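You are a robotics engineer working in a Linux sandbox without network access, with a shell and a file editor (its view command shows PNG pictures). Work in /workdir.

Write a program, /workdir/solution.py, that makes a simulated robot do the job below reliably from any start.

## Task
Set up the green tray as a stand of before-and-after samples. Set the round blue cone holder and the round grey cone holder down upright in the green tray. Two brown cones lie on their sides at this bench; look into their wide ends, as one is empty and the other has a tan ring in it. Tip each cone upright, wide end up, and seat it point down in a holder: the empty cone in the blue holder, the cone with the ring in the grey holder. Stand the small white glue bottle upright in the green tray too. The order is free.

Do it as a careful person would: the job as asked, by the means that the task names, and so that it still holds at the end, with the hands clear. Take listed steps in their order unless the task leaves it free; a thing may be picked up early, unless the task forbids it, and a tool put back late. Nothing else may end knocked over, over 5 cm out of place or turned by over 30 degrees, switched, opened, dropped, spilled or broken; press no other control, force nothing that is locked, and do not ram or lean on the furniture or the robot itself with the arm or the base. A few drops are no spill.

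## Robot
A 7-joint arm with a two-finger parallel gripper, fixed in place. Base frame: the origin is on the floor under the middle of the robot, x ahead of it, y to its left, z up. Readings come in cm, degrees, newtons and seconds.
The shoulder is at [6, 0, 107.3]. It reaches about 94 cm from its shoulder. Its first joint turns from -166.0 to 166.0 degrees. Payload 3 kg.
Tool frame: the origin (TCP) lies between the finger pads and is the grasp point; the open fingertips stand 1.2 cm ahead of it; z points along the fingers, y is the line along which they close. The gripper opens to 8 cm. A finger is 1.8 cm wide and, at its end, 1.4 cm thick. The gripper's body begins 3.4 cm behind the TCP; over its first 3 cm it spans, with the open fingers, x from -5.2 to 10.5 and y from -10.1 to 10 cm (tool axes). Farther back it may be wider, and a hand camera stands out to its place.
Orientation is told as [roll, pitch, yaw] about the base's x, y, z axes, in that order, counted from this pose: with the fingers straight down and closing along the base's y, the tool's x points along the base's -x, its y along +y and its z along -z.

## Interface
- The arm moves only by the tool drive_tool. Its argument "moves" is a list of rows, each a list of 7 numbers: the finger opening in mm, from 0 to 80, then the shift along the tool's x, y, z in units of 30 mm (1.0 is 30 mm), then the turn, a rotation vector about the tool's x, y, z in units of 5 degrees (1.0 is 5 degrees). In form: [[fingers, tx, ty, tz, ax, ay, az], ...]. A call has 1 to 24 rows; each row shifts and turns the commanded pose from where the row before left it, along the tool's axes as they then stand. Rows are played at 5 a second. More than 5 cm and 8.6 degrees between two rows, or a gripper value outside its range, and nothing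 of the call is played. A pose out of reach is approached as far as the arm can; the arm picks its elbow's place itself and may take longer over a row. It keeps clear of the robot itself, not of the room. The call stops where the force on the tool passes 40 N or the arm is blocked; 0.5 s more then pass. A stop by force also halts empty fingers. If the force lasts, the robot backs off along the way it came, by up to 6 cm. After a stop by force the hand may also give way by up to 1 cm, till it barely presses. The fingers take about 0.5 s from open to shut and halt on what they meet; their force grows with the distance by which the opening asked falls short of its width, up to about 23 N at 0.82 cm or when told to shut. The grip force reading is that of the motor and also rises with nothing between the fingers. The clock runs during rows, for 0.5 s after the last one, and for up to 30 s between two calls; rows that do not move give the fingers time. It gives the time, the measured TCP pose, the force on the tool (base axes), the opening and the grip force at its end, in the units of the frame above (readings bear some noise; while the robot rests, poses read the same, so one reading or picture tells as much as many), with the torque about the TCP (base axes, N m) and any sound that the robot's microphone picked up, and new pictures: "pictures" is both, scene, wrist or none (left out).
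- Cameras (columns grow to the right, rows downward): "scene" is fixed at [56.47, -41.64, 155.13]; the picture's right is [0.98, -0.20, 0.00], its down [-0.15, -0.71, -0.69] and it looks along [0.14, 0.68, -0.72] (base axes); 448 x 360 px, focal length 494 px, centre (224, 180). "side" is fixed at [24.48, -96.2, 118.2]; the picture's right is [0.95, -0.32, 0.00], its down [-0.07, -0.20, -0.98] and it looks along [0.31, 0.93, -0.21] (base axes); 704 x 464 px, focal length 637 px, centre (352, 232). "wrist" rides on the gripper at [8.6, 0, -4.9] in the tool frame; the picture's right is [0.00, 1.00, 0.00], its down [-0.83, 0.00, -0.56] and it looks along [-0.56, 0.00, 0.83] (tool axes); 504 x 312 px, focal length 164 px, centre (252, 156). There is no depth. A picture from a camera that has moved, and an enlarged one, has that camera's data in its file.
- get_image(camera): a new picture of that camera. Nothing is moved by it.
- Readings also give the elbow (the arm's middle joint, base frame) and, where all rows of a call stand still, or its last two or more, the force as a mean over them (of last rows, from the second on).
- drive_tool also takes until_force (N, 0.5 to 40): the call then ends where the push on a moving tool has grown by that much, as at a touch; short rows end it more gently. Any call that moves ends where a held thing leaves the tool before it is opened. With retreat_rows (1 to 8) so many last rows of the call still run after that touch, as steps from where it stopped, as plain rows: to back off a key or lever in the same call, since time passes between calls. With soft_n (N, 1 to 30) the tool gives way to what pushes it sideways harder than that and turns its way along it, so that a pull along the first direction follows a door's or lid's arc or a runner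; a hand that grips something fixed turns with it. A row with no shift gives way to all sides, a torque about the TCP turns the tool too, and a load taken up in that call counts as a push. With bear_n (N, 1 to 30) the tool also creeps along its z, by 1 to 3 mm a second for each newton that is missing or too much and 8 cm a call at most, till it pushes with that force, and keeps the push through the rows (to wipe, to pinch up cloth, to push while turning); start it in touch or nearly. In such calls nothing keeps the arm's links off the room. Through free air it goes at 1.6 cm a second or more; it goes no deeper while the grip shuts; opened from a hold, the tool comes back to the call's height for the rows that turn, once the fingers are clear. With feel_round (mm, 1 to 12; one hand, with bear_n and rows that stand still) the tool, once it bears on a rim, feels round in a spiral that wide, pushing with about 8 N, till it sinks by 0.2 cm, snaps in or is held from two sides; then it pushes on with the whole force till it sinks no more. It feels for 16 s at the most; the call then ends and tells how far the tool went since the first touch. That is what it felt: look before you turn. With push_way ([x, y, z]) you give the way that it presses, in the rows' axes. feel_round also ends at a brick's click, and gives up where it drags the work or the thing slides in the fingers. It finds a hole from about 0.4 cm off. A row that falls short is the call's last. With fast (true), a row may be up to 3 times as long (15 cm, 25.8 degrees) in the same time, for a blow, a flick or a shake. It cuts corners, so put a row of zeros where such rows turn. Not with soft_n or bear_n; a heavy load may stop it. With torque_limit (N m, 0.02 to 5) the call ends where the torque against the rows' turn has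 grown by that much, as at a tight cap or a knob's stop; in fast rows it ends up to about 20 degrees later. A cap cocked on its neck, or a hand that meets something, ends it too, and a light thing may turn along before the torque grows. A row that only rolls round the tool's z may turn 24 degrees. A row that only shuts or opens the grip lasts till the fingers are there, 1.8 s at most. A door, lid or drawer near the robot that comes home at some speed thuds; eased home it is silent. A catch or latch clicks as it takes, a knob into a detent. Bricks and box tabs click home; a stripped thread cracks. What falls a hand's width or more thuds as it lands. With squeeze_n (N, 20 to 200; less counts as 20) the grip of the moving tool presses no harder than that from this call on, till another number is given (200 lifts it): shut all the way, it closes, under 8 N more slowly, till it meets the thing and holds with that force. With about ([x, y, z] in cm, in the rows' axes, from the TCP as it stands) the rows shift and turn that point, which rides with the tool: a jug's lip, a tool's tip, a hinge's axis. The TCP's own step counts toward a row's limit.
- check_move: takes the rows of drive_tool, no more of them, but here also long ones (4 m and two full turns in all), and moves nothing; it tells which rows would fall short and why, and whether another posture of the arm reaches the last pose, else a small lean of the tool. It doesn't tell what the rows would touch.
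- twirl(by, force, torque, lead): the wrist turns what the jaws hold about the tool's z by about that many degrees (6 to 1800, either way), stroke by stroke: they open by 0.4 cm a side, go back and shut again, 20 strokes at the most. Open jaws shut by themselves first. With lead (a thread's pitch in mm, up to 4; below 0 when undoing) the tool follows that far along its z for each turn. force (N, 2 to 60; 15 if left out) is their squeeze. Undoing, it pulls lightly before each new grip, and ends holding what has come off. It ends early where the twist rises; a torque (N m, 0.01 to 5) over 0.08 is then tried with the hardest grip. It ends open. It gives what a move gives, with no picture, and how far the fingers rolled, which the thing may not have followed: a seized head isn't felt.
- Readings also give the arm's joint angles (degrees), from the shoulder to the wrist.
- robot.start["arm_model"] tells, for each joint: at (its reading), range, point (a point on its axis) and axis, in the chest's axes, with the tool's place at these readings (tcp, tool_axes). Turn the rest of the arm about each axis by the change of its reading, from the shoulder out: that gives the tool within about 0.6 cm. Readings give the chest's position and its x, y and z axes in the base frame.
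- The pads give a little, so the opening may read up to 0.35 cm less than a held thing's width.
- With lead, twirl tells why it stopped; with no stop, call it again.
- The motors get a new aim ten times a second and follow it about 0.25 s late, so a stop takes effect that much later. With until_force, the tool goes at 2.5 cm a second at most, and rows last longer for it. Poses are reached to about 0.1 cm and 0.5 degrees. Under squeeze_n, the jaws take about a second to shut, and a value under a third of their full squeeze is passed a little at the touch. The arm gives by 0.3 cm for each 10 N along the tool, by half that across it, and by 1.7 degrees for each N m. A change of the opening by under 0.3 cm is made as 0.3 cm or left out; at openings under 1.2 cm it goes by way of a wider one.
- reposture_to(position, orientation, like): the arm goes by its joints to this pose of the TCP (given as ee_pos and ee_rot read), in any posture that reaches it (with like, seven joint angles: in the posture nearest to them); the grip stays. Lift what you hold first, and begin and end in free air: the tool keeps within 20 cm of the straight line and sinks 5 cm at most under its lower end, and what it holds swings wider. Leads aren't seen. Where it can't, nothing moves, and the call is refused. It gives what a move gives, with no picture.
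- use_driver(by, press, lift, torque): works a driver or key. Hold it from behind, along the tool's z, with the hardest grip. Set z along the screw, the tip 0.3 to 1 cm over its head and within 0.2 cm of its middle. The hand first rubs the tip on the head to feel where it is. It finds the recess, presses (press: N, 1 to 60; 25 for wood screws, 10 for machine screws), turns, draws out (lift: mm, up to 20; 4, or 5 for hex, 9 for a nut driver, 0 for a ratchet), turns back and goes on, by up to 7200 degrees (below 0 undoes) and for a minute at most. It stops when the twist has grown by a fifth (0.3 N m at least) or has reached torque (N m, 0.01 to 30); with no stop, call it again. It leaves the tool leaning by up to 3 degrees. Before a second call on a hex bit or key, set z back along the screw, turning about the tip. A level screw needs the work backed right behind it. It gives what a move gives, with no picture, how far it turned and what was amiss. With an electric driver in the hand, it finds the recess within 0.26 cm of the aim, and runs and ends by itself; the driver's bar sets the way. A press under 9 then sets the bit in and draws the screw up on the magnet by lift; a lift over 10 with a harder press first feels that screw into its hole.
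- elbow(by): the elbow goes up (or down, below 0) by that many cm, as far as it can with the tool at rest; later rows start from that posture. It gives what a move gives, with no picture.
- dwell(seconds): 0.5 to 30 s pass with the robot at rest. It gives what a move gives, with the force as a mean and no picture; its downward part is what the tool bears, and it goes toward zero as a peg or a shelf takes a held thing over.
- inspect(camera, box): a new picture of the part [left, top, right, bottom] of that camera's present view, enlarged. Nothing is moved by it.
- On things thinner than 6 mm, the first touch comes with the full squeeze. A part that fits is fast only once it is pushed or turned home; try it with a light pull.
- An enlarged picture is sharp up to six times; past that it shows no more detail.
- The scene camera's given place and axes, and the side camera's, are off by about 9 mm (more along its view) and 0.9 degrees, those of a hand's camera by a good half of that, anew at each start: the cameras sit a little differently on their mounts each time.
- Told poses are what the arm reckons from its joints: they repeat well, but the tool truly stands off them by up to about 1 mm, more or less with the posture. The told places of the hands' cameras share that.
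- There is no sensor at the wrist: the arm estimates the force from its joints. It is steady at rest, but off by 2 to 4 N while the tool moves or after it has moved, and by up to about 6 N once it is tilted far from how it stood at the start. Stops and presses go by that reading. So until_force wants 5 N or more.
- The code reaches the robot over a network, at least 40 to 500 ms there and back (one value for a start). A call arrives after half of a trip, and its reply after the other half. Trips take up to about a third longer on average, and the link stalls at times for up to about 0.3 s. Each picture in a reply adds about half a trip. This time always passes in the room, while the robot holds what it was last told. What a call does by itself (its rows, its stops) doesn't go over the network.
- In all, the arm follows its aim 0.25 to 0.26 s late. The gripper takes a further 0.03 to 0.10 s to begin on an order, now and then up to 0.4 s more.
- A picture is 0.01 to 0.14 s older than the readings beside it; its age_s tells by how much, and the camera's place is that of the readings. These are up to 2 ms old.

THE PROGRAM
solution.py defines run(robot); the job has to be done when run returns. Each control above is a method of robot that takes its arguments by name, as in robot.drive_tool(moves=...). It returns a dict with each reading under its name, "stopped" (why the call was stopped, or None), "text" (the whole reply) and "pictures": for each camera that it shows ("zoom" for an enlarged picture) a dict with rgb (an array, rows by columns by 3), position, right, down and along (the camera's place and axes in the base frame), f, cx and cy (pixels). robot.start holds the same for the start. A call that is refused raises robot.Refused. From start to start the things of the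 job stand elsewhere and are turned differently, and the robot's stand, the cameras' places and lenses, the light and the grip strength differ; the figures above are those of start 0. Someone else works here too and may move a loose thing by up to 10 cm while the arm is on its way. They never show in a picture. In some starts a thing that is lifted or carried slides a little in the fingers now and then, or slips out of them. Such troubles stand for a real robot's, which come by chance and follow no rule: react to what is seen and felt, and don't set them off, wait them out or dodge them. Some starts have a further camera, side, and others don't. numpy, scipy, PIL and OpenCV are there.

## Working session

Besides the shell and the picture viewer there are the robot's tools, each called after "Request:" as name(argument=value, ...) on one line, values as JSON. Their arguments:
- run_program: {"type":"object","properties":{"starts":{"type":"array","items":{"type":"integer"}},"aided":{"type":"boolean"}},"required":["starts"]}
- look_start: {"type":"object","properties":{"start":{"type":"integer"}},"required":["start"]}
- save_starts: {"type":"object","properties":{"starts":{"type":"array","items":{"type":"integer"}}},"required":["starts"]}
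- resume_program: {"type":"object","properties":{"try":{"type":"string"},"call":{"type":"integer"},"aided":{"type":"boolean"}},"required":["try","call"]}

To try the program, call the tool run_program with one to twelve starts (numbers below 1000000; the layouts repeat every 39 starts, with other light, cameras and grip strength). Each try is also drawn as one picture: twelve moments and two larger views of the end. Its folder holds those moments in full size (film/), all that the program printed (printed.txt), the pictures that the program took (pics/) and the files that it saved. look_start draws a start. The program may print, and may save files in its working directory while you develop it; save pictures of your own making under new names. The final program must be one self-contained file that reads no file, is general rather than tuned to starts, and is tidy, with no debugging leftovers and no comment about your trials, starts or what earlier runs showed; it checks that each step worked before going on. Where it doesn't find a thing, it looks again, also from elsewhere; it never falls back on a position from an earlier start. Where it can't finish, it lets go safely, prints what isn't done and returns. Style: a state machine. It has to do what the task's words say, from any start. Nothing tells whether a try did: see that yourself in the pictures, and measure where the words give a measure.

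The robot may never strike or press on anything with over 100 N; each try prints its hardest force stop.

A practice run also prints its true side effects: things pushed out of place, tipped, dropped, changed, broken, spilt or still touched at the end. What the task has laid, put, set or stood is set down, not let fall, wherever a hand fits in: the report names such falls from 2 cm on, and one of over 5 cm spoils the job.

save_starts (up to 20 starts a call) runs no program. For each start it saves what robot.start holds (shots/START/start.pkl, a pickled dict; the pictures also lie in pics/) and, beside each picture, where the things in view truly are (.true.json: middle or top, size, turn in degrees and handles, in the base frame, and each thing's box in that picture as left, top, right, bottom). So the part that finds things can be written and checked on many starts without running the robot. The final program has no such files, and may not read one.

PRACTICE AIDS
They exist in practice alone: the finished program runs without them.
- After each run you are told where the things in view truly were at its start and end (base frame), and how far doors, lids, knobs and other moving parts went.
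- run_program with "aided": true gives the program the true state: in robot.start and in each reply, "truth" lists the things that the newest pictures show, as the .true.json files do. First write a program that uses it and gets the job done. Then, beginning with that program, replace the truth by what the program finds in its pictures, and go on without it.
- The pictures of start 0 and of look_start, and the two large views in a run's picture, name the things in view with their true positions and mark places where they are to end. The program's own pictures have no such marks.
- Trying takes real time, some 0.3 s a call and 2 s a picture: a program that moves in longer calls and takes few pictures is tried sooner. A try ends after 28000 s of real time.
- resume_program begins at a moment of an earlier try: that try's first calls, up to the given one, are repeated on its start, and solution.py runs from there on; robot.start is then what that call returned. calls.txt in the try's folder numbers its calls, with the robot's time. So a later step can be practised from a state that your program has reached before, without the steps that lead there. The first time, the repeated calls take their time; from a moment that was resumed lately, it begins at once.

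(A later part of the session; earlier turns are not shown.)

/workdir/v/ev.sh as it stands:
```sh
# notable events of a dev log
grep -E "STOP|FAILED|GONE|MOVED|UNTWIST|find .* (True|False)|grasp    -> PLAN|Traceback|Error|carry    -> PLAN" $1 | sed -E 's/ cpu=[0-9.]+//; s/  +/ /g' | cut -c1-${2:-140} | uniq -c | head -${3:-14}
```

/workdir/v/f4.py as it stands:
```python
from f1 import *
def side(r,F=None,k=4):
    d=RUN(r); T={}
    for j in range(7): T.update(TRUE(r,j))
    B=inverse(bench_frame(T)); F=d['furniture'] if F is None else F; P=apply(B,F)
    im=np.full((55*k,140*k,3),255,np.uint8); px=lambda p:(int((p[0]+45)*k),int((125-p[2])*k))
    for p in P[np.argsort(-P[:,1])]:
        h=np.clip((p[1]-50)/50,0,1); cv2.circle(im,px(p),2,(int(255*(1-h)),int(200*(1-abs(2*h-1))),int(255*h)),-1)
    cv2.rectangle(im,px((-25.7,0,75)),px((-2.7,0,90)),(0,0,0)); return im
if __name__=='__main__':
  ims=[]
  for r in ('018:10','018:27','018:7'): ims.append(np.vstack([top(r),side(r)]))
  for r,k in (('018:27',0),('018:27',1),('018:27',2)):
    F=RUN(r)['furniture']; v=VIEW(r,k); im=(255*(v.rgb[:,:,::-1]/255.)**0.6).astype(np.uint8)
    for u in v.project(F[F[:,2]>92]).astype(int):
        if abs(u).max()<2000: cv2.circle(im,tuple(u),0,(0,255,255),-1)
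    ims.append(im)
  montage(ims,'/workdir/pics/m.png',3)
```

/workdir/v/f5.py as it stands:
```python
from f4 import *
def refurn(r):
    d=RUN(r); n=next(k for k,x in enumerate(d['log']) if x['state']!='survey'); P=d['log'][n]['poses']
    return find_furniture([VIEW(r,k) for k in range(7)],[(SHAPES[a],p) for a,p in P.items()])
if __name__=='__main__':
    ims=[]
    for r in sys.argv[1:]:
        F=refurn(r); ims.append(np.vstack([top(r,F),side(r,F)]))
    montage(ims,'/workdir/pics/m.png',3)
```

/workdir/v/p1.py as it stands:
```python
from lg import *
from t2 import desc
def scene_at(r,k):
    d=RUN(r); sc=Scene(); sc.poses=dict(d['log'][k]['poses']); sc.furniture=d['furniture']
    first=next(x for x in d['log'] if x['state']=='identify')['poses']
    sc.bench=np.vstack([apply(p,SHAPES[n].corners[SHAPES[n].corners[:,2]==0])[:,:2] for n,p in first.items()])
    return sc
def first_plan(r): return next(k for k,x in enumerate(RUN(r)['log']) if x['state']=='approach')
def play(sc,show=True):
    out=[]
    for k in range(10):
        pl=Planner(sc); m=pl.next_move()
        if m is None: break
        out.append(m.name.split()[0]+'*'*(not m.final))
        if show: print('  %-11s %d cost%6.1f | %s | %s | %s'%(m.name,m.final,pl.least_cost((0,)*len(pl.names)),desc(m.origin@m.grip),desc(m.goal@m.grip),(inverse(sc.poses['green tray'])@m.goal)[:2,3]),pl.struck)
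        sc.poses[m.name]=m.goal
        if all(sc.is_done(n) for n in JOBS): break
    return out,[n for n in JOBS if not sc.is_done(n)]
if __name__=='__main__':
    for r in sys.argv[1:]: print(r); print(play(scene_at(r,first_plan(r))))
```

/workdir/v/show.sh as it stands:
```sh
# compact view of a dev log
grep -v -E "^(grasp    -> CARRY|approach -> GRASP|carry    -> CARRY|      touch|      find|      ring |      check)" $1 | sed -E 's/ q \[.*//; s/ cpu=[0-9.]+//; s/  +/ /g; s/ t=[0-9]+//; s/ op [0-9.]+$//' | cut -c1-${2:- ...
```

View /workdir/pics/m.png

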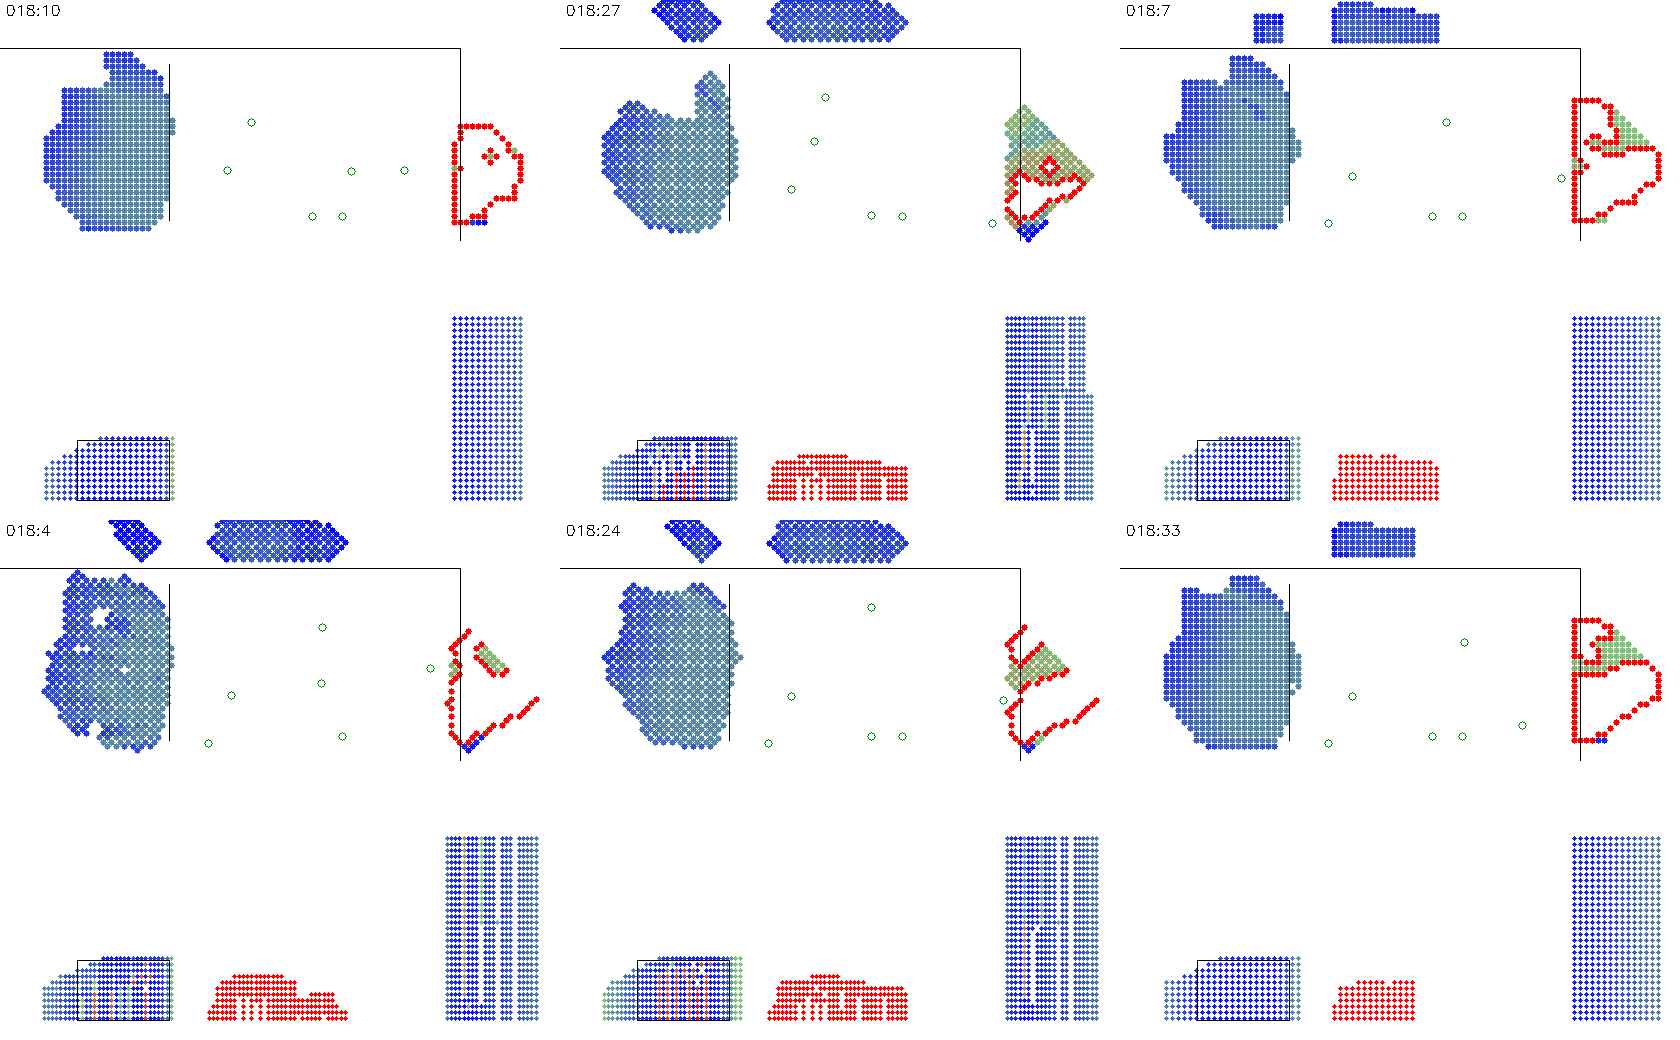

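```bash
cd /workdir/v; export OMP_NUM_THREADS=1 OPENBLAS_NUM_THREADS=1; cat > p4.py <<'E'
from p1 import *
from f5 import refurn
for r in sys.argv[1:]:
    sc=scene_at(r,first_plan(r)); sc.furniture=refurn(r); print(r); print(play(sc))
E
python p4.py 018:10 017:10 > o1.txt & python p4.py 018:27 017:27 > o2.txt; wait; cat o1.txt o2.txt; python g3.py 018
```

```text
018:10
  grey holder 1 cost  14.2 | r66.6 tilt  0 to  -5 st 0.0 q7    4 | r64.5 tilt  0 to   0 st 0.0 q7   -2 | [0.  8.2] set()
  ring cone   0 cost  14.5 | r76.2 tilt 28 to -82 st 0.3 q7   10 | r68.4 tilt 28 to  -5 st 0.0 q7  -88 | [-16.75   4.92] set()
  blue holder 1 cost   7.9 | r81.0 tilt 12 to   7 st 0.3 q7 -186 | r80.8 tilt 12 to   0 st 0.2 q7 -180 | [ 0.  -8.2] set()
  empty cone  1 cost   6.9 | r72.4 tilt 45 to  90 st 0.5 q7   15 | r79.6 tilt 32 to   0 st 0.0 q7   -2 | [ 0.  -8.2] set()
  glue bottle 1 cost   5.6 | r87.9 tilt 38 to   5 st 0.0 q7  -13 | r73.1 tilt 38 to  15 st 0.6 q7  -19 | [-5.6  0. ] set()
  ring cone   1 cost   2.1 | r69.6 tilt 39 to 111 st 0.3 q7  -82 | r65.1 tilt 40 to-121 st 0.2 q7  -42 | [0.  8.2] set()
(['grey', 'ring*', 'blue', 'empty', 'glue', 'ring'], [])
017:10
  glue bottle 1 cost  14.2 | r87.9 tilt 38 to -27 st 0.5 q7 -128 | r64.3 tilt 38 to 120 st 0.2 q7   38 | [5.6 8.2] set()
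  grey holder 1 cost  10.6 | r66.6 tilt  0 to  54 st 0.0 q7  -54 | r65.2 tilt  0 to  60 st 0.0 q7  -59 | [-5.6  8.2] set()
  ring cone   0 cost   9.0 | r76.2 tilt 28 to -82 st 0.3 q7   10 | r68.4 tilt 28 to  -4 st 0.0 q7  -88 | [-16.74   4.94] set()
  blue holder 1 cost   4.0 | r81.0 tilt 12 to  19 st 0.0 q7  -25 | r80.8 tilt 12 to  15 st 0.0 q7  -19 | [ 0.  -8.2] set()
  empty cone  1 cost   3.3 | r72.3 tilt 39 to  81 st 0.5 q7   15 | r79.6 tilt 40 to   0 st 0.0 q7   -2 | [ 0.  -8.2] set()
  ring cone   1 cost   1.8 | r69.7 tilt 39 to 112 st 0.3 q7  -82 | r65.8 tilt 40 to-121 st 0.2 q7  -42 | [-5.6  8.2] set()
(['glue', 'grey', 'ring*', 'blue', 'empty', 'ring'], [])
018:27
  grey holder 1 cost  12.7 | r59.2 tilt  0 to -60 st 0.1 q7   61 | r50.8 tilt  0 to   0 st 0.0 q7   -2 | [-0.   8.2] set()
  ring cone   1 cost  13.2 | r62.7 tilt 34 to -33 st 1.6 q7 -123 | r52.0 tilt 48 to 180 st 0.2 q7 -180 | [-0.   8.2] set()
  glue bottle 1 cost   8.3 | r77.0 tilt 38 to  -2 st 0.0 q7   -2 | r60.1 tilt 38 to 120 st 0.3 q7 -146 | [-5.6  0. ] set()
  blue holder 1 cost   4.4 | r82.9 tilt 12 to  -2 st 0.6 q7 -174 | r66.9 tilt 12 to   0 st 0.2 q7 -180 | [-0.  -8.2] set()
  empty cone  1 cost   2.1 | r66.3 tilt 45 to  96 st 0.5 q7 -174 | r65.8 tilt 32 to   0 st 0.2 q7 -174 | [-0.  -8.2] set()
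(['grey', 'ring', 'glue', 'blue', 'empty'], [])
017:27
  grey holder 1 cost  12.1 | r59.2 tilt  0 to -60 st 0.1 q7   61 | r50.8 tilt  0 to   0 st 0.0 q7   -2 | [-0.   8.2] set()
  ring cone   1 cost  12.6 | r62.7 tilt 34 to -33 st 1.6 q7 -123 | r52.0 tilt 48 to-180 st 0.2 q7 -180 | [-0.   8.2] set()
  glue bottle 1 cost   7.7 | r77.0 tilt 26 to  13 st 0.0 q7  -25 | r60.1 tilt 26 to 120 st 0.2 q7 -140 | [-5.6  0. ] set()
  blue holder 1 cost   4.3 | r82.9 tilt 12 to  -7 st 0.5 q7 -174 | r66.9 tilt 12 to   0 st 0.2 q7 -180 | [-0.  -8.2] set()
  empty cone  1 cost   2.1 | r66.3 tilt 45 to  96 st 0.5 q7 -174 | r65.8 tilt 32 to   0 st 0.2 q7 -174 | [-0.  -8.2] set()
(['grey', 'ring', 'glue', 'blue', 'empty'], [])
018:10 46 empty cone op 6.9 before 0.57 5.4 after 0.22 0.6
018:32 28 ring cone op 6.9 before 1.13 10.9 after 0.20 0.0
018:32 34 empty cone op 7.0 before 0.44 5.5 after 0.23 4.2
018:32 43 glue bottle op 1.4 before 0.72 0.9 after 0.32 0.9
018:33 27 glue bottle op 1.5 before 0.55 1.8 after 0.55 1.8
018:4 33 glue bottle op 1.5 before 0.57 5.8 after 0.39 5.9
lder 43 [0.16 0.45 0.14 0.45] [0.63 1.8  0.4  1.8 ]
cone 48 [0.2  0.84 0.15 0.37] [ 1.13 10.94  0.29  4.18]
ttle 26 [0.29 0.96 0.28 0.93] [0.72 5.75 0.55 5.88]
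```

Request:
run_program(starts=[10,27,34,35,36,38,6,9,0,1], aided=true)

```text
start 10: the program ran to its end; ended at 351 s after 204 calls; force stops 0; side effects: none; picture: runs/019_start10/film.png
truly, at the start (base frame, cm): cone holder middle [42.8, 72.2, 77.6], turned 80.0 degrees; green packing tray top [11.9, 72.4, 75.4], turned 180.0 degrees; cone holder middle [33.0, 61.0, 77.6], turned 0.0 degrees; brown cone middle [45.2, 59.6, 76.8], turned 75.0 degrees; blue cone holder top [42.8, 72.2, 75.5], turned 80.0 degrees; finished cone middle [17.4, 79.7, 77.2], turned -5.0 degrees; grey cone holder top [33.0, 61.0, 75.5], turned 0.0 degrees; glue bottle middle [56.0, 72.5, 80.4], turned -173.0 degrees; black backpack middle [-14.2, 79.6, 82.5], turned 0.0 degrees; drill quill middle [-42.0, 68.0, 102.0], slid to -0.0 (shut 0.0, open 4.6); backpack strap middle [-11.2, 53.6, 67.6]; drill feed lever middle [-35.3, 73.7, 111.5], turned to -0.0 degrees (shut 0.0, open 75.0); drill chuck middle [-42.0, 68.0, 95.0], turned to 0.0 degrees (shut 0.0, open 360.0); backpack strap middle [-19.7, 53.5, 64.6]; green packing tray middle [11.9, 72.4, 77.5], turned 180.0 degrees; drill cable middle [-17.8, 60.1, 58.5]
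truly, at the end (base frame, cm): cone holder middle [11.9, 80.8, 78.0], turned 142.0 degrees; green packing tray top [11.9, 72.4, 75.4], turned 180.0 degrees; cone holder middle [17.3, 64.2, 78.0], turned 17.0 degrees; brown cone middle [11.9, 80.8, 80.8], turned 142.0 degrees; blue cone holder top [11.9, 80.8, 75.9], turned 142.0 degrees; finished cone middle [17.3, 64.2, 80.8], turned -163.0 degrees; grey cone holder top [17.3, 64.2, 75.9], turned 17.0 degrees; glue bottle middle [6.3, 64.1, 80.8], turned 17.0 degrees; green packing tray middle [11.9, 72.4, 77.5], turned 180.0 degrees; black backpack middle [-14.2, 79.6, 82.5], turned 0.0 degrees; marker pen middle [-2.5, 109.2, 115.4], turned -4.0 degrees; tied cable coil middle [4.0, 96.5, 75.8], turned -60.0 degrees; orange box middle [10.0, 110.7, 117.0], turned 6.0 degrees; blue label box middle [19.5, 111.5, 115.9], turned 6.0 degrees; drill feed lever middle [-35.3, 73.7, 111.5], turned to -0.0 degrees (shut 0.0, open 75.0); marker pen middle [32.5, 108.8, 115.4], turned 3.0 degrees
truly, parts that move: drill quill slides from 0 (shut) to 46 (open) mm: -0 at the start, -0 to -0 on the way, -0 at the end; drill feed lever turns from 0 (shut) to 75 (open) degrees: -0 at the start, -0 to -0 on the way, -0 at the end; drill chuck turns from 0 (shut) to 360 (open) degrees: 0 at the start, 0 to 0 on the way, 0 at the end
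The stand of samples is set up.

start 27: the program ran to its end; ended at 284 s after 135 calls; force stops 0; side effects: none; picture: runs/019_start27/film.png
truly, at the start (base frame, cm): cone holder middle [75.6, 45.3, 77.6], turned 27.0 degrees; green packing tray top [53.3, 35.1, 75.4], turned 136.0 degrees; cone holder middle [62.9, 16.3, 77.6], turned -45.0 degrees; brown cone middle [70.6, 6.6, 76.8], turned 30.0 degrees; blue cone holder top [75.6, 45.3, 75.5], turned 27.0 degrees; finished cone middle [62.3, 36.5, 77.2], turned -49.0 degrees; grey cone holder top [62.9, 16.3, 75.5], turned -45.0 degrees; glue bottle middle [82.9, -6.3, 80.4], turned 79.0 degrees; green packing tray middle [53.3, 35.1, 77.5], turned 136.0 degrees; black backpack middle [42.7, 62.8, 82.5], turned -45.0 degrees; backpack strap middle [26.4, 42.3, 67.6]; drill feed lever middle [23.6, 73.5, 111.5], turned to -0.0 degrees (shut 0.0, open 75.0)
truly, at the end (base frame, cm): cone holder middle [59.0, 41.0, 78.0], turned 37.0 degrees; green packing tray top [53.3, 35.1, 75.4], turned 136.0 degrees; cone holder middle [47.6, 29.2, 78.0], turned 33.0 degrees; brown cone middle [59.0, 41.0, 80.8], turned 98.0 degrees; blue cone holder top [59.0, 41.0, 75.9], turned 37.0 degrees; finished cone middle [47.6, 29.2, 80.8], turned -87.0 degrees; grey cone holder top [47.6, 29.2, 75.9], turned 33.0 degrees; glue bottle middle [57.1, 31.1, 80.8], turned -130.0 degrees; green packing tray middle [53.3, 35.1, 77.5], turned 136.0 degrees; black backpack middle [42.7, 62.8, 82.5], turned -45.0 degrees; tied cable coil middle [67.5, 61.9, 75.8], turned -105.0 degrees; marker pen middle [71.9, 75.4, 115.4], turned -49.0 degrees; orange box middle [81.8, 67.7, 117.0], turned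 -39.0 degrees
truly, parts that move: drill feed lever turns from 0 (shut) to 75 (open) degrees: -0 at the start, -0 to -0 on the way, -0 at the end
The stand of samples is set up.

start 34: the program ran to its end; ended at 242 s after 135 calls; force stops 0; side effects: none; picture: runs/019_start34/film.png
truly, at the start (base frame, cm): cone holder middle [52.0, 67.1, 77.6], turned -3.0 degrees; green packing tray top [13.0, 66.0, 75.4], turned 0.0 degrees; cone holder middle [33.0, 56.0, 77.6], turned 0.0 degrees; brown cone middle [45.2, 54.6, 76.8], turned 75.0 degrees; blue cone holder top [52.0, 67.1, 75.5], turned -3.0 degrees; finished cone middle [7.6, 58.7, 77.2], turned 175.0 degrees; grey cone holder top [33.0, 56.0, 75.5], turned 0.0 degrees; glue bottle middle [60.7, 51.8, 80.4], turned -70.0 degrees; green packing tray middle [13.0, 66.0, 77.5], turned 0.0 degrees
truly, at the end (base frame, cm): cone holder middle [13.0, 74.2, 78.0], turned 12.0 degrees; green packing tray top [13.0, 66.0, 75.4], turned 0.0 degrees; cone holder middle [18.6, 58.0, 78.0], turned 137.0 degrees; brown cone middle [13.0, 74.2, 80.8], turned 72.0 degrees; blue cone holder top [13.0, 74.2, 75.9], turned 12.0 degrees; finished cone middle [18.6, 58.0, 80.8], turned -103.0 degrees; grey cone holder top [18.6, 58.0, 75.9], turned 137.0 degrees; glue bottle middle [7.4, 66.0, 80.8], turned 39.0 degrees; green packing tray middle [13.0, 66.0, 77.5], turned 0.0 degrees; black backpack middle [-14.2, 74.6, 82.5], turned 0.0 degrees; tied cable coil middle [4.0, 91.5, 75.8], turned -60.0 degrees; orange box middle [10.0, 105.7, 117.0], turned 6.0 degrees; marker pen middle [-2.5, 104.2, 115.4], turned -4.0 degrees; blue label box middle [19.5, 106.5, 115.9], turned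 6.0 degrees
The stand of samples is set up.

start 35: the program ran to its end; ended at 305 s after 150 calls; force stops 0; side effects: none; picture: runs/019_start35/film.png
truly, at the start (base frame, cm): cone holder middle [94.4, 15.4, 77.6], turned -136.0 degrees; green packing tray top [55.8, 37.5, 75.4], turned -45.0 degrees; cone holder middle [61.7, 15.9, 77.6], turned 44.0 degrees; brown cone middle [70.6, 6.7, 76.8], turned 30.0 degrees; blue cone holder top [94.4, 15.4, 75.5], turned -136.0 degrees; finished cone middle [46.9, 36.2, 77.2], turned 130.0 degrees; grey cone holder top [61.7, 15.9, 75.5], turned 44.0 degrees; glue bottle middle [92.9, 1.3, 80.4], turned 169.0 degrees; green packing tray middle [55.8, 37.5, 77.5], turned -45.0 degrees
truly, at the end (base frame, cm): cone holder middle [49.6, 31.7, 78.0], turned 44.0 degrees; green packing tray top [55.8, 37.5, 75.4], turned -45.0 degrees; cone holder middle [57.6, 47.2, 78.0], turned 42.0 degrees; brown cone middle [49.6, 31.7, 80.8], turned 104.0 degrees; blue cone holder top [49.6, 31.7, 75.9], turned 44.0 degrees; finished cone middle [57.6, 47.2, 80.8], turned 162.0 degrees; grey cone holder top [57.6, 47.2, 75.9], turned 42.0 degrees; glue bottle middle [59.8, 33.4, 80.8], turned -15.0 degrees; green packing tray middle [55.8, 37.5, 77.5], turned -45.0 degrees; black backpack middle [42.7, 62.8, 82.5], turned -45.0 degrees; tied cable coil middle [67.5, 61.9, 75.8], turned -105.0 degrees; orange box middle [81.8, 67.7, 117.0], turned -39.0 degrees; marker pen middle [71.9, 75.5, 115.4], turned -49.0 degrees; blue label box middle [89.1, 61.6, 115.9], turned -39.0 degrees; marker pen middle [96.4, 50.5, 115.4], turned -42.0 degrees
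truly, parts that move: drill feed lever turns from 0 (shut) to 75 (open) degrees: -0 at the start, -0 to -0 on the way, -0 at the end
The stand of samples is set up.

start 36: the program ran to its end; ended at 331 s after 145 calls; force stops 0; side effects: none; picture: runs/019_start36/film.png
truly, at the start (base frame, cm): cone holder middle [34.5, 86.4, 77.6], turned -110.0 degrees; green packing tray top [13.0, 66.0, 75.4], turned 0.0 degrees; cone holder middle [33.0, 56.0, 77.6], turned 0.0 degrees; brown cone middle [45.2, 54.6, 76.8], turned 75.0 degrees; blue cone holder top [34.5, 86.4, 75.5], turned -110.0 degrees; finished cone middle [7.6, 58.7, 77.2], turned 175.0 degrees; grey cone holder top [33.0, 56.0, 75.5], turned 0.0 degrees; glue bottle middle [58.2, 68.5, 80.4], turned -16.0 degrees
truly, at the end (base frame, cm): cone holder middle [13.0, 57.5, 78.0], turned 25.0 degrees; green packing tray top [13.0, 66.0, 75.4], turned 0.0 degrees; cone holder middle [7.4, 74.1, 78.0], turned -31.0 degrees; brown cone middle [13.0, 57.5, 80.8], turned 145.0 degrees; blue cone holder top [13.0, 57.5, 75.9], turned 25.0 degrees; finished cone middle [7.4, 74.1, 80.8], turned -151.0 degrees; grey cone holder top [7.4, 74.1, 75.9], turned -31.0 degrees; glue bottle middle [18.7, 65.9, 80.8], turned 168.0 degrees; green packing tray middle [13.0, 66.0, 77.5], turned 0.0 degrees; black backpack middle [-14.2, 74.6, 82.5], turned 0.0 degrees; tied cable coil middle [4.0, 91.5, 75.8], turned -60.0 degrees; orange box middle [10.0, 105.7, 117.0], turned 6.0 degrees; marker pen middle [-2.5, 104.2, 115.4], turned -4.0 degrees; blue label box middle [19.5, 106.5, 115.9], turned 6.0 degrees; marker pen middle [32.5, 103.8, 115.4], turned 3.0 degrees
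truly, parts that move: drill feed lever turns from 0 (shut) to 75 (open) degrees: -0 at the start, -0 to -0 on the way, -0 at the end
The stand of samples is set up.

start 38: the program ran to its end; ended at 309 s after 174 calls; force stops 0; side effects: none; picture: runs/019_start38/film.png
truly, at the start (base frame, cm): cone holder middle [48.0, 80.6, 77.6], turned 73.0 degrees; green packing tray top [13.0, 66.0, 75.4], turned 0.0 degrees; cone holder middle [33.0, 56.0, 77.6], turned 0.0 degrees; brown cone middle [45.2, 54.6, 76.8], turned 75.0 degrees; blue cone holder top [48.0, 80.6, 75.5], turned 73.0 degrees; finished cone middle [7.6, 58.7, 77.2], turned 175.0 degrees; grey cone holder top [33.0, 56.0, 75.5], turned 0.0 degrees; glue bottle middle [61.7, 62.5, 80.4], turned 70.0 degrees; backpack strap middle [-11.2, 48.6, 67.6]; green packing tray middle [13.0, 66.0, 77.5], turned 0.0 degrees; black backpack middle [-14.2, 74.6, 82.5], turned 0.0 degrees; backpack strap middle [-19.7, 48.5, 64.6]
truly, at the end (base frame, cm): cone holder middle [13.0, 74.3, 78.0], turned 87.0 degrees; green packing tray top [13.0, 66.0, 75.4], turned 0.0 degrees; cone holder middle [18.8, 57.7, 78.0], turned 145.0 degrees; brown cone middle [13.0, 74.3, 80.8], turned 147.0 degrees; blue cone holder top [13.0, 74.3, 75.9], turned 87.0 degrees; finished cone middle [18.8, 57.7, 80.8], turned -95.0 degrees; grey cone holder top [18.8, 57.7, 75.9], turned 145.0 degrees; glue bottle middle [6.7, 65.6, 80.8], turned -130.0 degrees; green packing tray middle [13.0, 66.0, 77.5], turned 0.0 degrees; black backpack middle [-14.2, 74.6, 82.5], turned 0.0 degrees; tied cable coil middle [4.0, 91.5, 75.8], turned -60.0 degrees; orange box middle [10.0, 105.7, 117.0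], turned 6.0 degrees; marker pen middle [-2.5, 104.2, 115.4], turned -4.0 degrees; blue label box middle [19.5, 106.5, 115.9], turned 6.0 degrees; marker pen middle [32.5, 103.8, 115.4], turned 3.0 degrees
The grey holder slipped out of the fingers.
The stand of samples is set up.

start 6: the program ran to its end; ended at 242 s after 129 calls; force stops 0; side effects: none; picture: runs/019_start6/film.png
truly, at the start (base frame, cm): cone holder middle [55.6, 71.5, 77.6], turned 10.0 degrees; green packing tray top [17.9, 69.0, 75.4], turned 84.0 degrees; cone holder middle [43.3, 69.0, 77.6], turned 160.0 degrees; brown cone middle [45.2, 54.6, 76.8], turned 75.0 degrees; blue cone holder top [55.6, 71.5, 75.5], turned 10.0 degrees; finished cone middle [24.6, 62.9, 77.2], turned -101.0 degrees; grey cone holder top [43.3, 69.0, 75.5], turned 160.0 degrees; glue bottle middle [63.8, 51.1, 80.4], turned 0.0 degrees; green packing tray middle [17.9, 69.0, 77.5], turned 84.0 degrees
truly, at the end (base frame, cm): cone holder middle [25.4, 62.6, 78.0], turned 153.0 degrees; green packing tray top [17.9, 69.0, 75.4], turned 84.0 degrees; cone holder middle [9.8, 69.9, 78.0], turned -153.0 degrees; brown cone middle [25.4, 62.6, 80.8], turned 153.0 degrees; blue cone holder top [25.4, 62.6, 75.9], turned 153.0 degrees; finished cone middle [9.8, 69.9, 80.8], turned -153.0 degrees; grey cone holder top [9.8, 69.9, 75.9], turned -153.0 degrees; glue bottle middle [17.8, 69.0, 80.8], turned -176.0 degrees; green packing tray middle [17.9, 69.0, 77.5], turned 84.0 degrees; orange box middle [10.0, 105.7, 117.0], turned 6.0 degrees; blue label box middle [19.5, 106.5, 115.9], turned 6.0 degrees; black backpack middle [-14.2, 74.6, 82.5], turned 0.0 degrees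; tied cable coil middle [4.0, 91.5, 75.8], turned -60.0 degrees; marker pen middle [-2.5, 104.2, 115.4], turned -4.0 degrees; marker pen middle [32.5, 103.8, 115.4], turned 3.0 degrees; marker pen middle [32.8, 106.8, 115.4], turned 6.0 degrees
The stand of samples is set up.

start 9: the program ran to its end; ended at 423 s after 242 calls; force stops 0; side effects: none; picture: runs/019_start9/film.png
truly, at the start (base frame, cm): cone holder middle [95.3, 12.8, 77.6], turned 19.0 degrees; green packing tray top [54.1, 32.8, 75.4], turned -129.0 degrees; cone holder middle [75.2, 20.0, 77.6], turned 151.0 degrees; brown cone middle [70.6, 6.7, 76.8], turned 30.0 degrees; blue cone holder top [95.3, 12.8, 75.5], turned 19.0 degrees; finished cone middle [51.8, 41.6, 77.2], turned 46.0 degrees; grey cone holder top [75.2, 20.0, 75.5], turned 151.0 degrees; glue bottle middle [77.1, -0.9, 80.4], turned -59.0 degrees; green packing tray middle [54.1, 32.8, 77.5], turned -129.0 degrees; black backpack middle [42.7, 62.8, 82.5], turned -45.0 degrees; backpack strap middle [26.4, 42.3, 67.6]
truly, at the end (base frame, cm): cone holder middle [47.8, 38.7, 78.0], turned -9.0 degrees; green packing tray top [54.1, 32.8, 75.4], turned -129.0 degrees; cone holder middle [60.7, 27.4, 78.0], turned 152.0 degrees; brown cone middle [47.8, 38.7, 80.8], turned -129.0 degrees; blue cone holder top [47.8, 38.7, 75.9], turned -9.0 degrees; finished cone middle [60.7, 27.4, 80.8], turned 152.0 degrees; grey cone holder top [60.7, 27.4, 75.9], turned 152.0 degrees; glue bottle middle [57.5, 37.0, 80.8], turned -66.0 degrees; green packing tray middle [54.1, 32.8, 77.5], turned -129.0 degrees; black backpack middle [42.7, 62.8, 82.5], turned -45.0 degrees; tied cable coil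 middle [67.5, 61.9, 75.8], turned -105.0 degrees; orange box middle [81.8, 67.7, 117.0], turned -39.0 degrees
truly, parts that move: drill feed lever turns from 0 (shut) to 75 (open) degrees: -0 at the start, -0 to -0 on the way, -0 at the end; drill quill slides from 0 (shut) to 46 (open) mm: -0 at the start, -0 to -0 on the way, -0 at the end; drill chuck turns from 0 (shut) to 360 (open) degrees: 0 at the start, 0 to 0 on the way, 0 at the end
The grey holder slipped out of the fingers.
The blue holder slipped out of the fingers.
The stand of samples is set up.

start 0: the program ran to its end; ended at 246 s after 133 calls; force stops 0; side effects: none; picture: runs/019_start0/film.png
truly, at the start (base frame, cm): cone holder middle [92.5, 20.8, 77.6], turned -44.0 degrees; green packing tray top [53.3, 32.1, 75.4], turned -47.0 degrees; cone holder middle [80.0, 23.6, 77.6], turned 64.0 degrees; brown cone middle [70.6, 6.6, 76.8], turned 30.0 degrees; blue cone holder top [92.5, 20.8, 75.5], turned -44.0 degrees; finished cone middle [44.3, 31.1, 77.2], turned 128.0 degrees; grey cone holder top [80.0, 23.6, 75.5], turned 64.0 degrees; glue bottle middle [96.2, 8.8, 80.4], turned 178.0 degrees
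truly, at the end (base frame, cm): cone holder middle [53.3, 32.2, 78.0], turned 154.0 degrees; green packing tray top [53.3, 32.1, 75.4], turned -47.0 degrees; cone holder middle [51.1, 22.5, 78.0], turned 27.0 degrees; brown cone middle [53.3, 32.2, 80.8], turned -86.0 degrees; blue cone holder top [53.3, 32.2, 75.9], turned 154.0 degrees; finished cone middle [51.1, 22.5, 80.8], turned 87.0 degrees; grey cone holder top [51.1, 22.5, 75.9], turned 27.0 degrees; glue bottle middle [55.6, 41.8, 80.8], turned -27.0 degrees; green packing tray middle [53.3, 32.1, 77.5], turned -47.0 degrees; black backpack middle [42.7, 62.8, 82.5], turned -45.0 degrees; tied cable coil middle [67.5, 61.9, 75.8], turned -105.0 degrees
The stand of samples is set up.

start 1: the program ran to its end; ended at 248 s after 152 calls; force stops 0; side effects: none; picture: runs/019_start1/film.png
truly, at the start (base frame, cm): cone holder middle [32.9, 81.1, 77.6], turned -172.0 degrees; green packing tray top [13.0, 71.0, 75.4], turned 0.0 degrees; cone holder middle [33.0, 61.0, 77.6], turned 0.0 degrees; brown cone middle [45.2, 59.6, 76.8], turned 75.0 degrees; blue cone holder top [32.9, 81.1, 75.5], turned -172.0 degrees; finished cone middle [7.6, 63.7, 77.2], turned 175.0 degrees; grey cone holder top [33.0, 61.0, 75.5], turned 0.0 degrees; glue bottle middle [50.5, 79.1, 80.4], turned -26.0 degrees; green packing tray middle [13.0, 71.0, 77.5], turned 0.0 degrees; backpack strap middle [-11.2, 53.6, 67.6]; black backpack middle [-14.2, 79.6, 82.5], turned 0.0 degrees
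truly, at the end (base frame, cm): cone holder middle [13.0, 63.1, 78.0], turned -150.0 degrees; green packing tray top [13.0, 71.0, 75.4], turned 0.0 degrees; cone holder middle [7.6, 79.0, 78.0], turned -32.0 degrees; brown cone middle [13.0, 63.1, 80.8], turned 150.0 degrees; blue cone holder top [13.0, 63.1, 75.9], turned -150.0 degrees; finished cone middle [7.6, 79.0, 80.8], turned -152.0 degrees; grey cone holder top [7.6, 79.0, 75.9], turned -32.0 degrees; glue bottle middle [18.2, 70.9, 80.8], turned 90.0 degrees; green packing tray middle [13.0, 71.0, 77.5], turned 0.0 degrees; black backpack middle [-14.2, 79.6, 82.5], turned 0.0 degrees; tied cable coil middle [4.0, 96.5, 75.8], turned -60.0 degrees; orange box middle [10.0, 110.7, 117.0], turned 6.0 degrees; marker pen middle [-2.5, 109.2, 115.4], turned -4.0 degrees; blue label box middle [19.5, 111.5, 115.9], turned 6.0 degrees; marker pen middle [32.5, 108.8, 115.4], turned 3.0 degrees
truly, parts that move: drill feed lever turns from 0 (shut) to 75 (open) degrees: -0 at the start, -0 to -0 on the way, -0 at the end
The stand of samples is set up.
```

```bash
cd /workdir; for s in 10 27 34 35 36 38 6 9 0 1; do echo "== $s"; bash v/ev.sh runs/019_start$s/dev.txt 150 12; done; bash v/show.sh runs/019_start10/dev.txt 140 | head -70
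```

```text
== 10
      1  find blue holder False 
      1  find first cone False 
      1  find second cone False 
      1  find glue bottle False 
      1  find second cone False 
      1  travel FAILED r79.7 a81 z100.0 tilt0 to161 from r73.2 a77 z100.0 tilt0 to-159
      1  find second cone False 
      1  track green tray GONE green err [-0.13 0.02 0. ] yaw -0 tilt 0/0
== 27
== 34
== 35
      1  find grey holder True grey err [ 0.02 -0.07 0. ] yaw -1 tilt 0/0
      1  track grey holder MOVED grey err [ 0.02 -0.07 0. ] yaw -1 tilt 0/0
      1 grasp -> PLAN t=87 pic=11 op 8.00
      1  travel FAILED r62.2 a37 z81.2 tilt44 to70 from r89.3 a10 z80.3 tilt44 to-17
      1  travel FAILED r62.0 a37 z81.2 tilt44 to9 from r89.3 a10 z80.3 tilt44 to-17
== 36
      1  find blue holder False 
      1  track blue holder GONE blue err [1.95 6.58 0. ] yaw -1 tilt 0/0
      1 grasp -> PLAN t=99 pic=11 op 7.99
      1  find blue holder True blue err [ 0.08 -0.25 0. ] yaw -0 tilt 0/0
== 38
      1  STOP stopped in row 5: the held thing left the tool; the commanded pose is now the measured one [0.9, 2.6, -1.1]
      1  travel FAILED r59.1 a78 z80.6 tilt12 to-121 from r62.0 a65 z88.2 tilt12 to123
      1 carry -> PLAN t=100 pic=12 op 7.99 q [ 68 25 -6 104 14 59 46]
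      1  find grey holder True grey err [ 0. -0.11 0. ] yaw 7 tilt 0/0
== 6
== 9
      1  find second cone False 
      1  track second cone GONE 
      1  find second cone True 
      1  STOP stopped in row 4: the held thing left the tool; the commanded pose is now the measured one [-0.9, 0.3, 0.3]
      1  travel FAILED r61.0 a27 z80.6 tilt0 to-56 from r71.3 a17 z85.7 tilt0 to-43
      1 carry -> PLAN t=112 pic=15 op 8.00 q [ 32 39 -20 85 14 58 36]
      1  find grey holder True grey err [ 0. -0.03 0. ] yaw 3 tilt 0/0
      1  STOP stopped in row 5: the held thing left the tool; the commanded pose is now the measured one [-0.5, 1.8, -0.7]
      1  travel FAILED r56.3 a42 z80.6 tilt0 to169 from r78.4 a9 z89.9 tilt0 to16
      1 carry -> PLAN t=329 pic=46 op 8.00 q [ 7 55 4 54 -3 70 -78]
      1  find blue holder True blue err [-0. -0.02 0. ] yaw 7 tilt 0/0
      1  find blue holder True blue err [ 0.1 -0.01 0. ] yaw -0 tilt 0/0
== 0
      1  travel FAILED r53.7 a34 z107.0 tilt0 to0 from r43.3 a26 z95.2 tilt32 to1
      1  UNTWIST [ 31. -2. 3. 121. 0. 61. -0.]
== 1
      1  find glue bottle False 
 travel FAILED r79.7 a81 z100.0 tilt0 to161 from r73.2 a77 z100.0 tilt0 to-159
survey -> IDENTIFY pic=18 [ 0.16 -0.37 -0.14 -0.16 0.23 -0.32] 2384
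 green tray [11.8 72.48 77.5 ] green err [-0.1 0.08 0. ] yaw -0 tilt 0/0
 grey holder [33.02 61.04 77.6 ] grey err [0.02 0.04 0. ] yaw 2 tilt 0/0
 blue holder [42.77 72.27 77.6 ] blue err [-0.03 0.07 0. ] yaw -9 tilt 0/0
 first cone [17.36 79.82 77.15] 
 second cone [45.23 59.7 76.75] 
 glue bottle [56.16 72.57 80.4 ] glue err [0.16 0.07 0. ] yaw -7 tilt 0/0
identify -> PLAN pic=20
plan -> APPROACH pic=20 glue bottle final=1 | r87.9 a55 z82.5 tilt38 to-26 | r64.3 a90 z82.9 tilt38 to120
 slid 0.17 0.7
carry -> PLACE pic=24 glue err [-0.07 0.08 0.13] yaw -2 tilt 1/1
place -> PLAN pic=25 glue err [-0.12 -0.02 0. ] yaw 2 tilt 0/0
plan -> APPROACH pic=25 grey holder final=1 | r66.6 a66 z78.7 tilt0 to54 | r65.2 a80 z79.1 tilt0 to60
carry -> PLACE pic=29 grey err [ 0.03 0.01 -0.03] yaw 1 tilt 0/0
place -> PLAN pic=30 grey err [-0.05 -0.03 0. ] yaw 0 tilt 0/0
plan -> APPROACH pic=30 ring cone final=0 | r76.2 a82 z79.8 tilt28 to-82 | r68.4 a64 z79.4 tilt28 to-4
 track grey holder HIDDEN grey err [-0.05 -0.03 0. ] yaw 0 tilt 0/0
carry -> PLACE pic=34 ring err [ 0.01 -0.11 0.03] yaw 1 tilt 71/71
place -> PLAN pic=35 ring err [-0.08 -0.07 -0.05] yaw 1 tilt 71/71
plan -> APPROACH pic=35 blue holder final=1 | r81.0 a63 z78.7 tilt12 to-52 | r80.8 a86 z79.1 tilt12 to0
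 slid 0.10 0.0
carry -> PLACE pic=39 blue err [-0.16 -0.04 0.02] yaw 3 tilt 0/1
place -> PLAN pic=40 blue err [-0.15 -0.03 0. ] yaw -5 tilt 0/0
plan -> APPROACH pic=40 empty cone final=1 | r72.4 a53 z79.4 tilt45 to90 | r79.8 a86 z85.9 tilt32 to-8
carry -> PLACE pic=44 empty err [-0.04 0.09 -0.01] yaw 1 tilt 0/1
place -> PLAN pic=45 empty err [-0.11 -0.08 -0.05] yaw -3 tilt 0/1
plan -> APPROACH pic=45 ring cone final=1 | r69.7 a64 z79.4 tilt39 to111 | r65.8 a81 z85.9 tilt40 to-122
 slid 0.39 2.1
 track green tray GONE green err [-0.13 0.02 0. ] yaw -0 tilt 0/0
carry -> PLACE pic=48 ring err [-0.09 0.09 0.04] yaw -1 tilt 71/71
place -> PLAN pic=49 ring err [-0.01 0.21 -0.06] yaw -4 tilt 71/71
plan -> SEARCH pic=49 ring cone final=0 | r69.7 a64 z79.4 tilt39 to106 | r69.7 a64 z79.4 tilt39 to106
search -> PLAN pic=51
plan -> APPROACH pic=51 ring cone final=1 | r69.5 a64 z79.4 tilt45 to96 | r64.0 a80 z85.9 tilt32 to-1
 slid 0.19 0.5
 slid 1.20 6.3
carry -> PLACE pic=56 ring err [-0.02 0.01 -0.12] yaw 0 tilt 0/1
place -> PLAN pic=57 ring err [-0.1 -0.09 -0.05] yaw 4 tilt 0/1
plan -> REVIEW pic=57 
review -> PLAN pic=59
plan -> LEAVE pic=59 
leave -> None pic=59 
```

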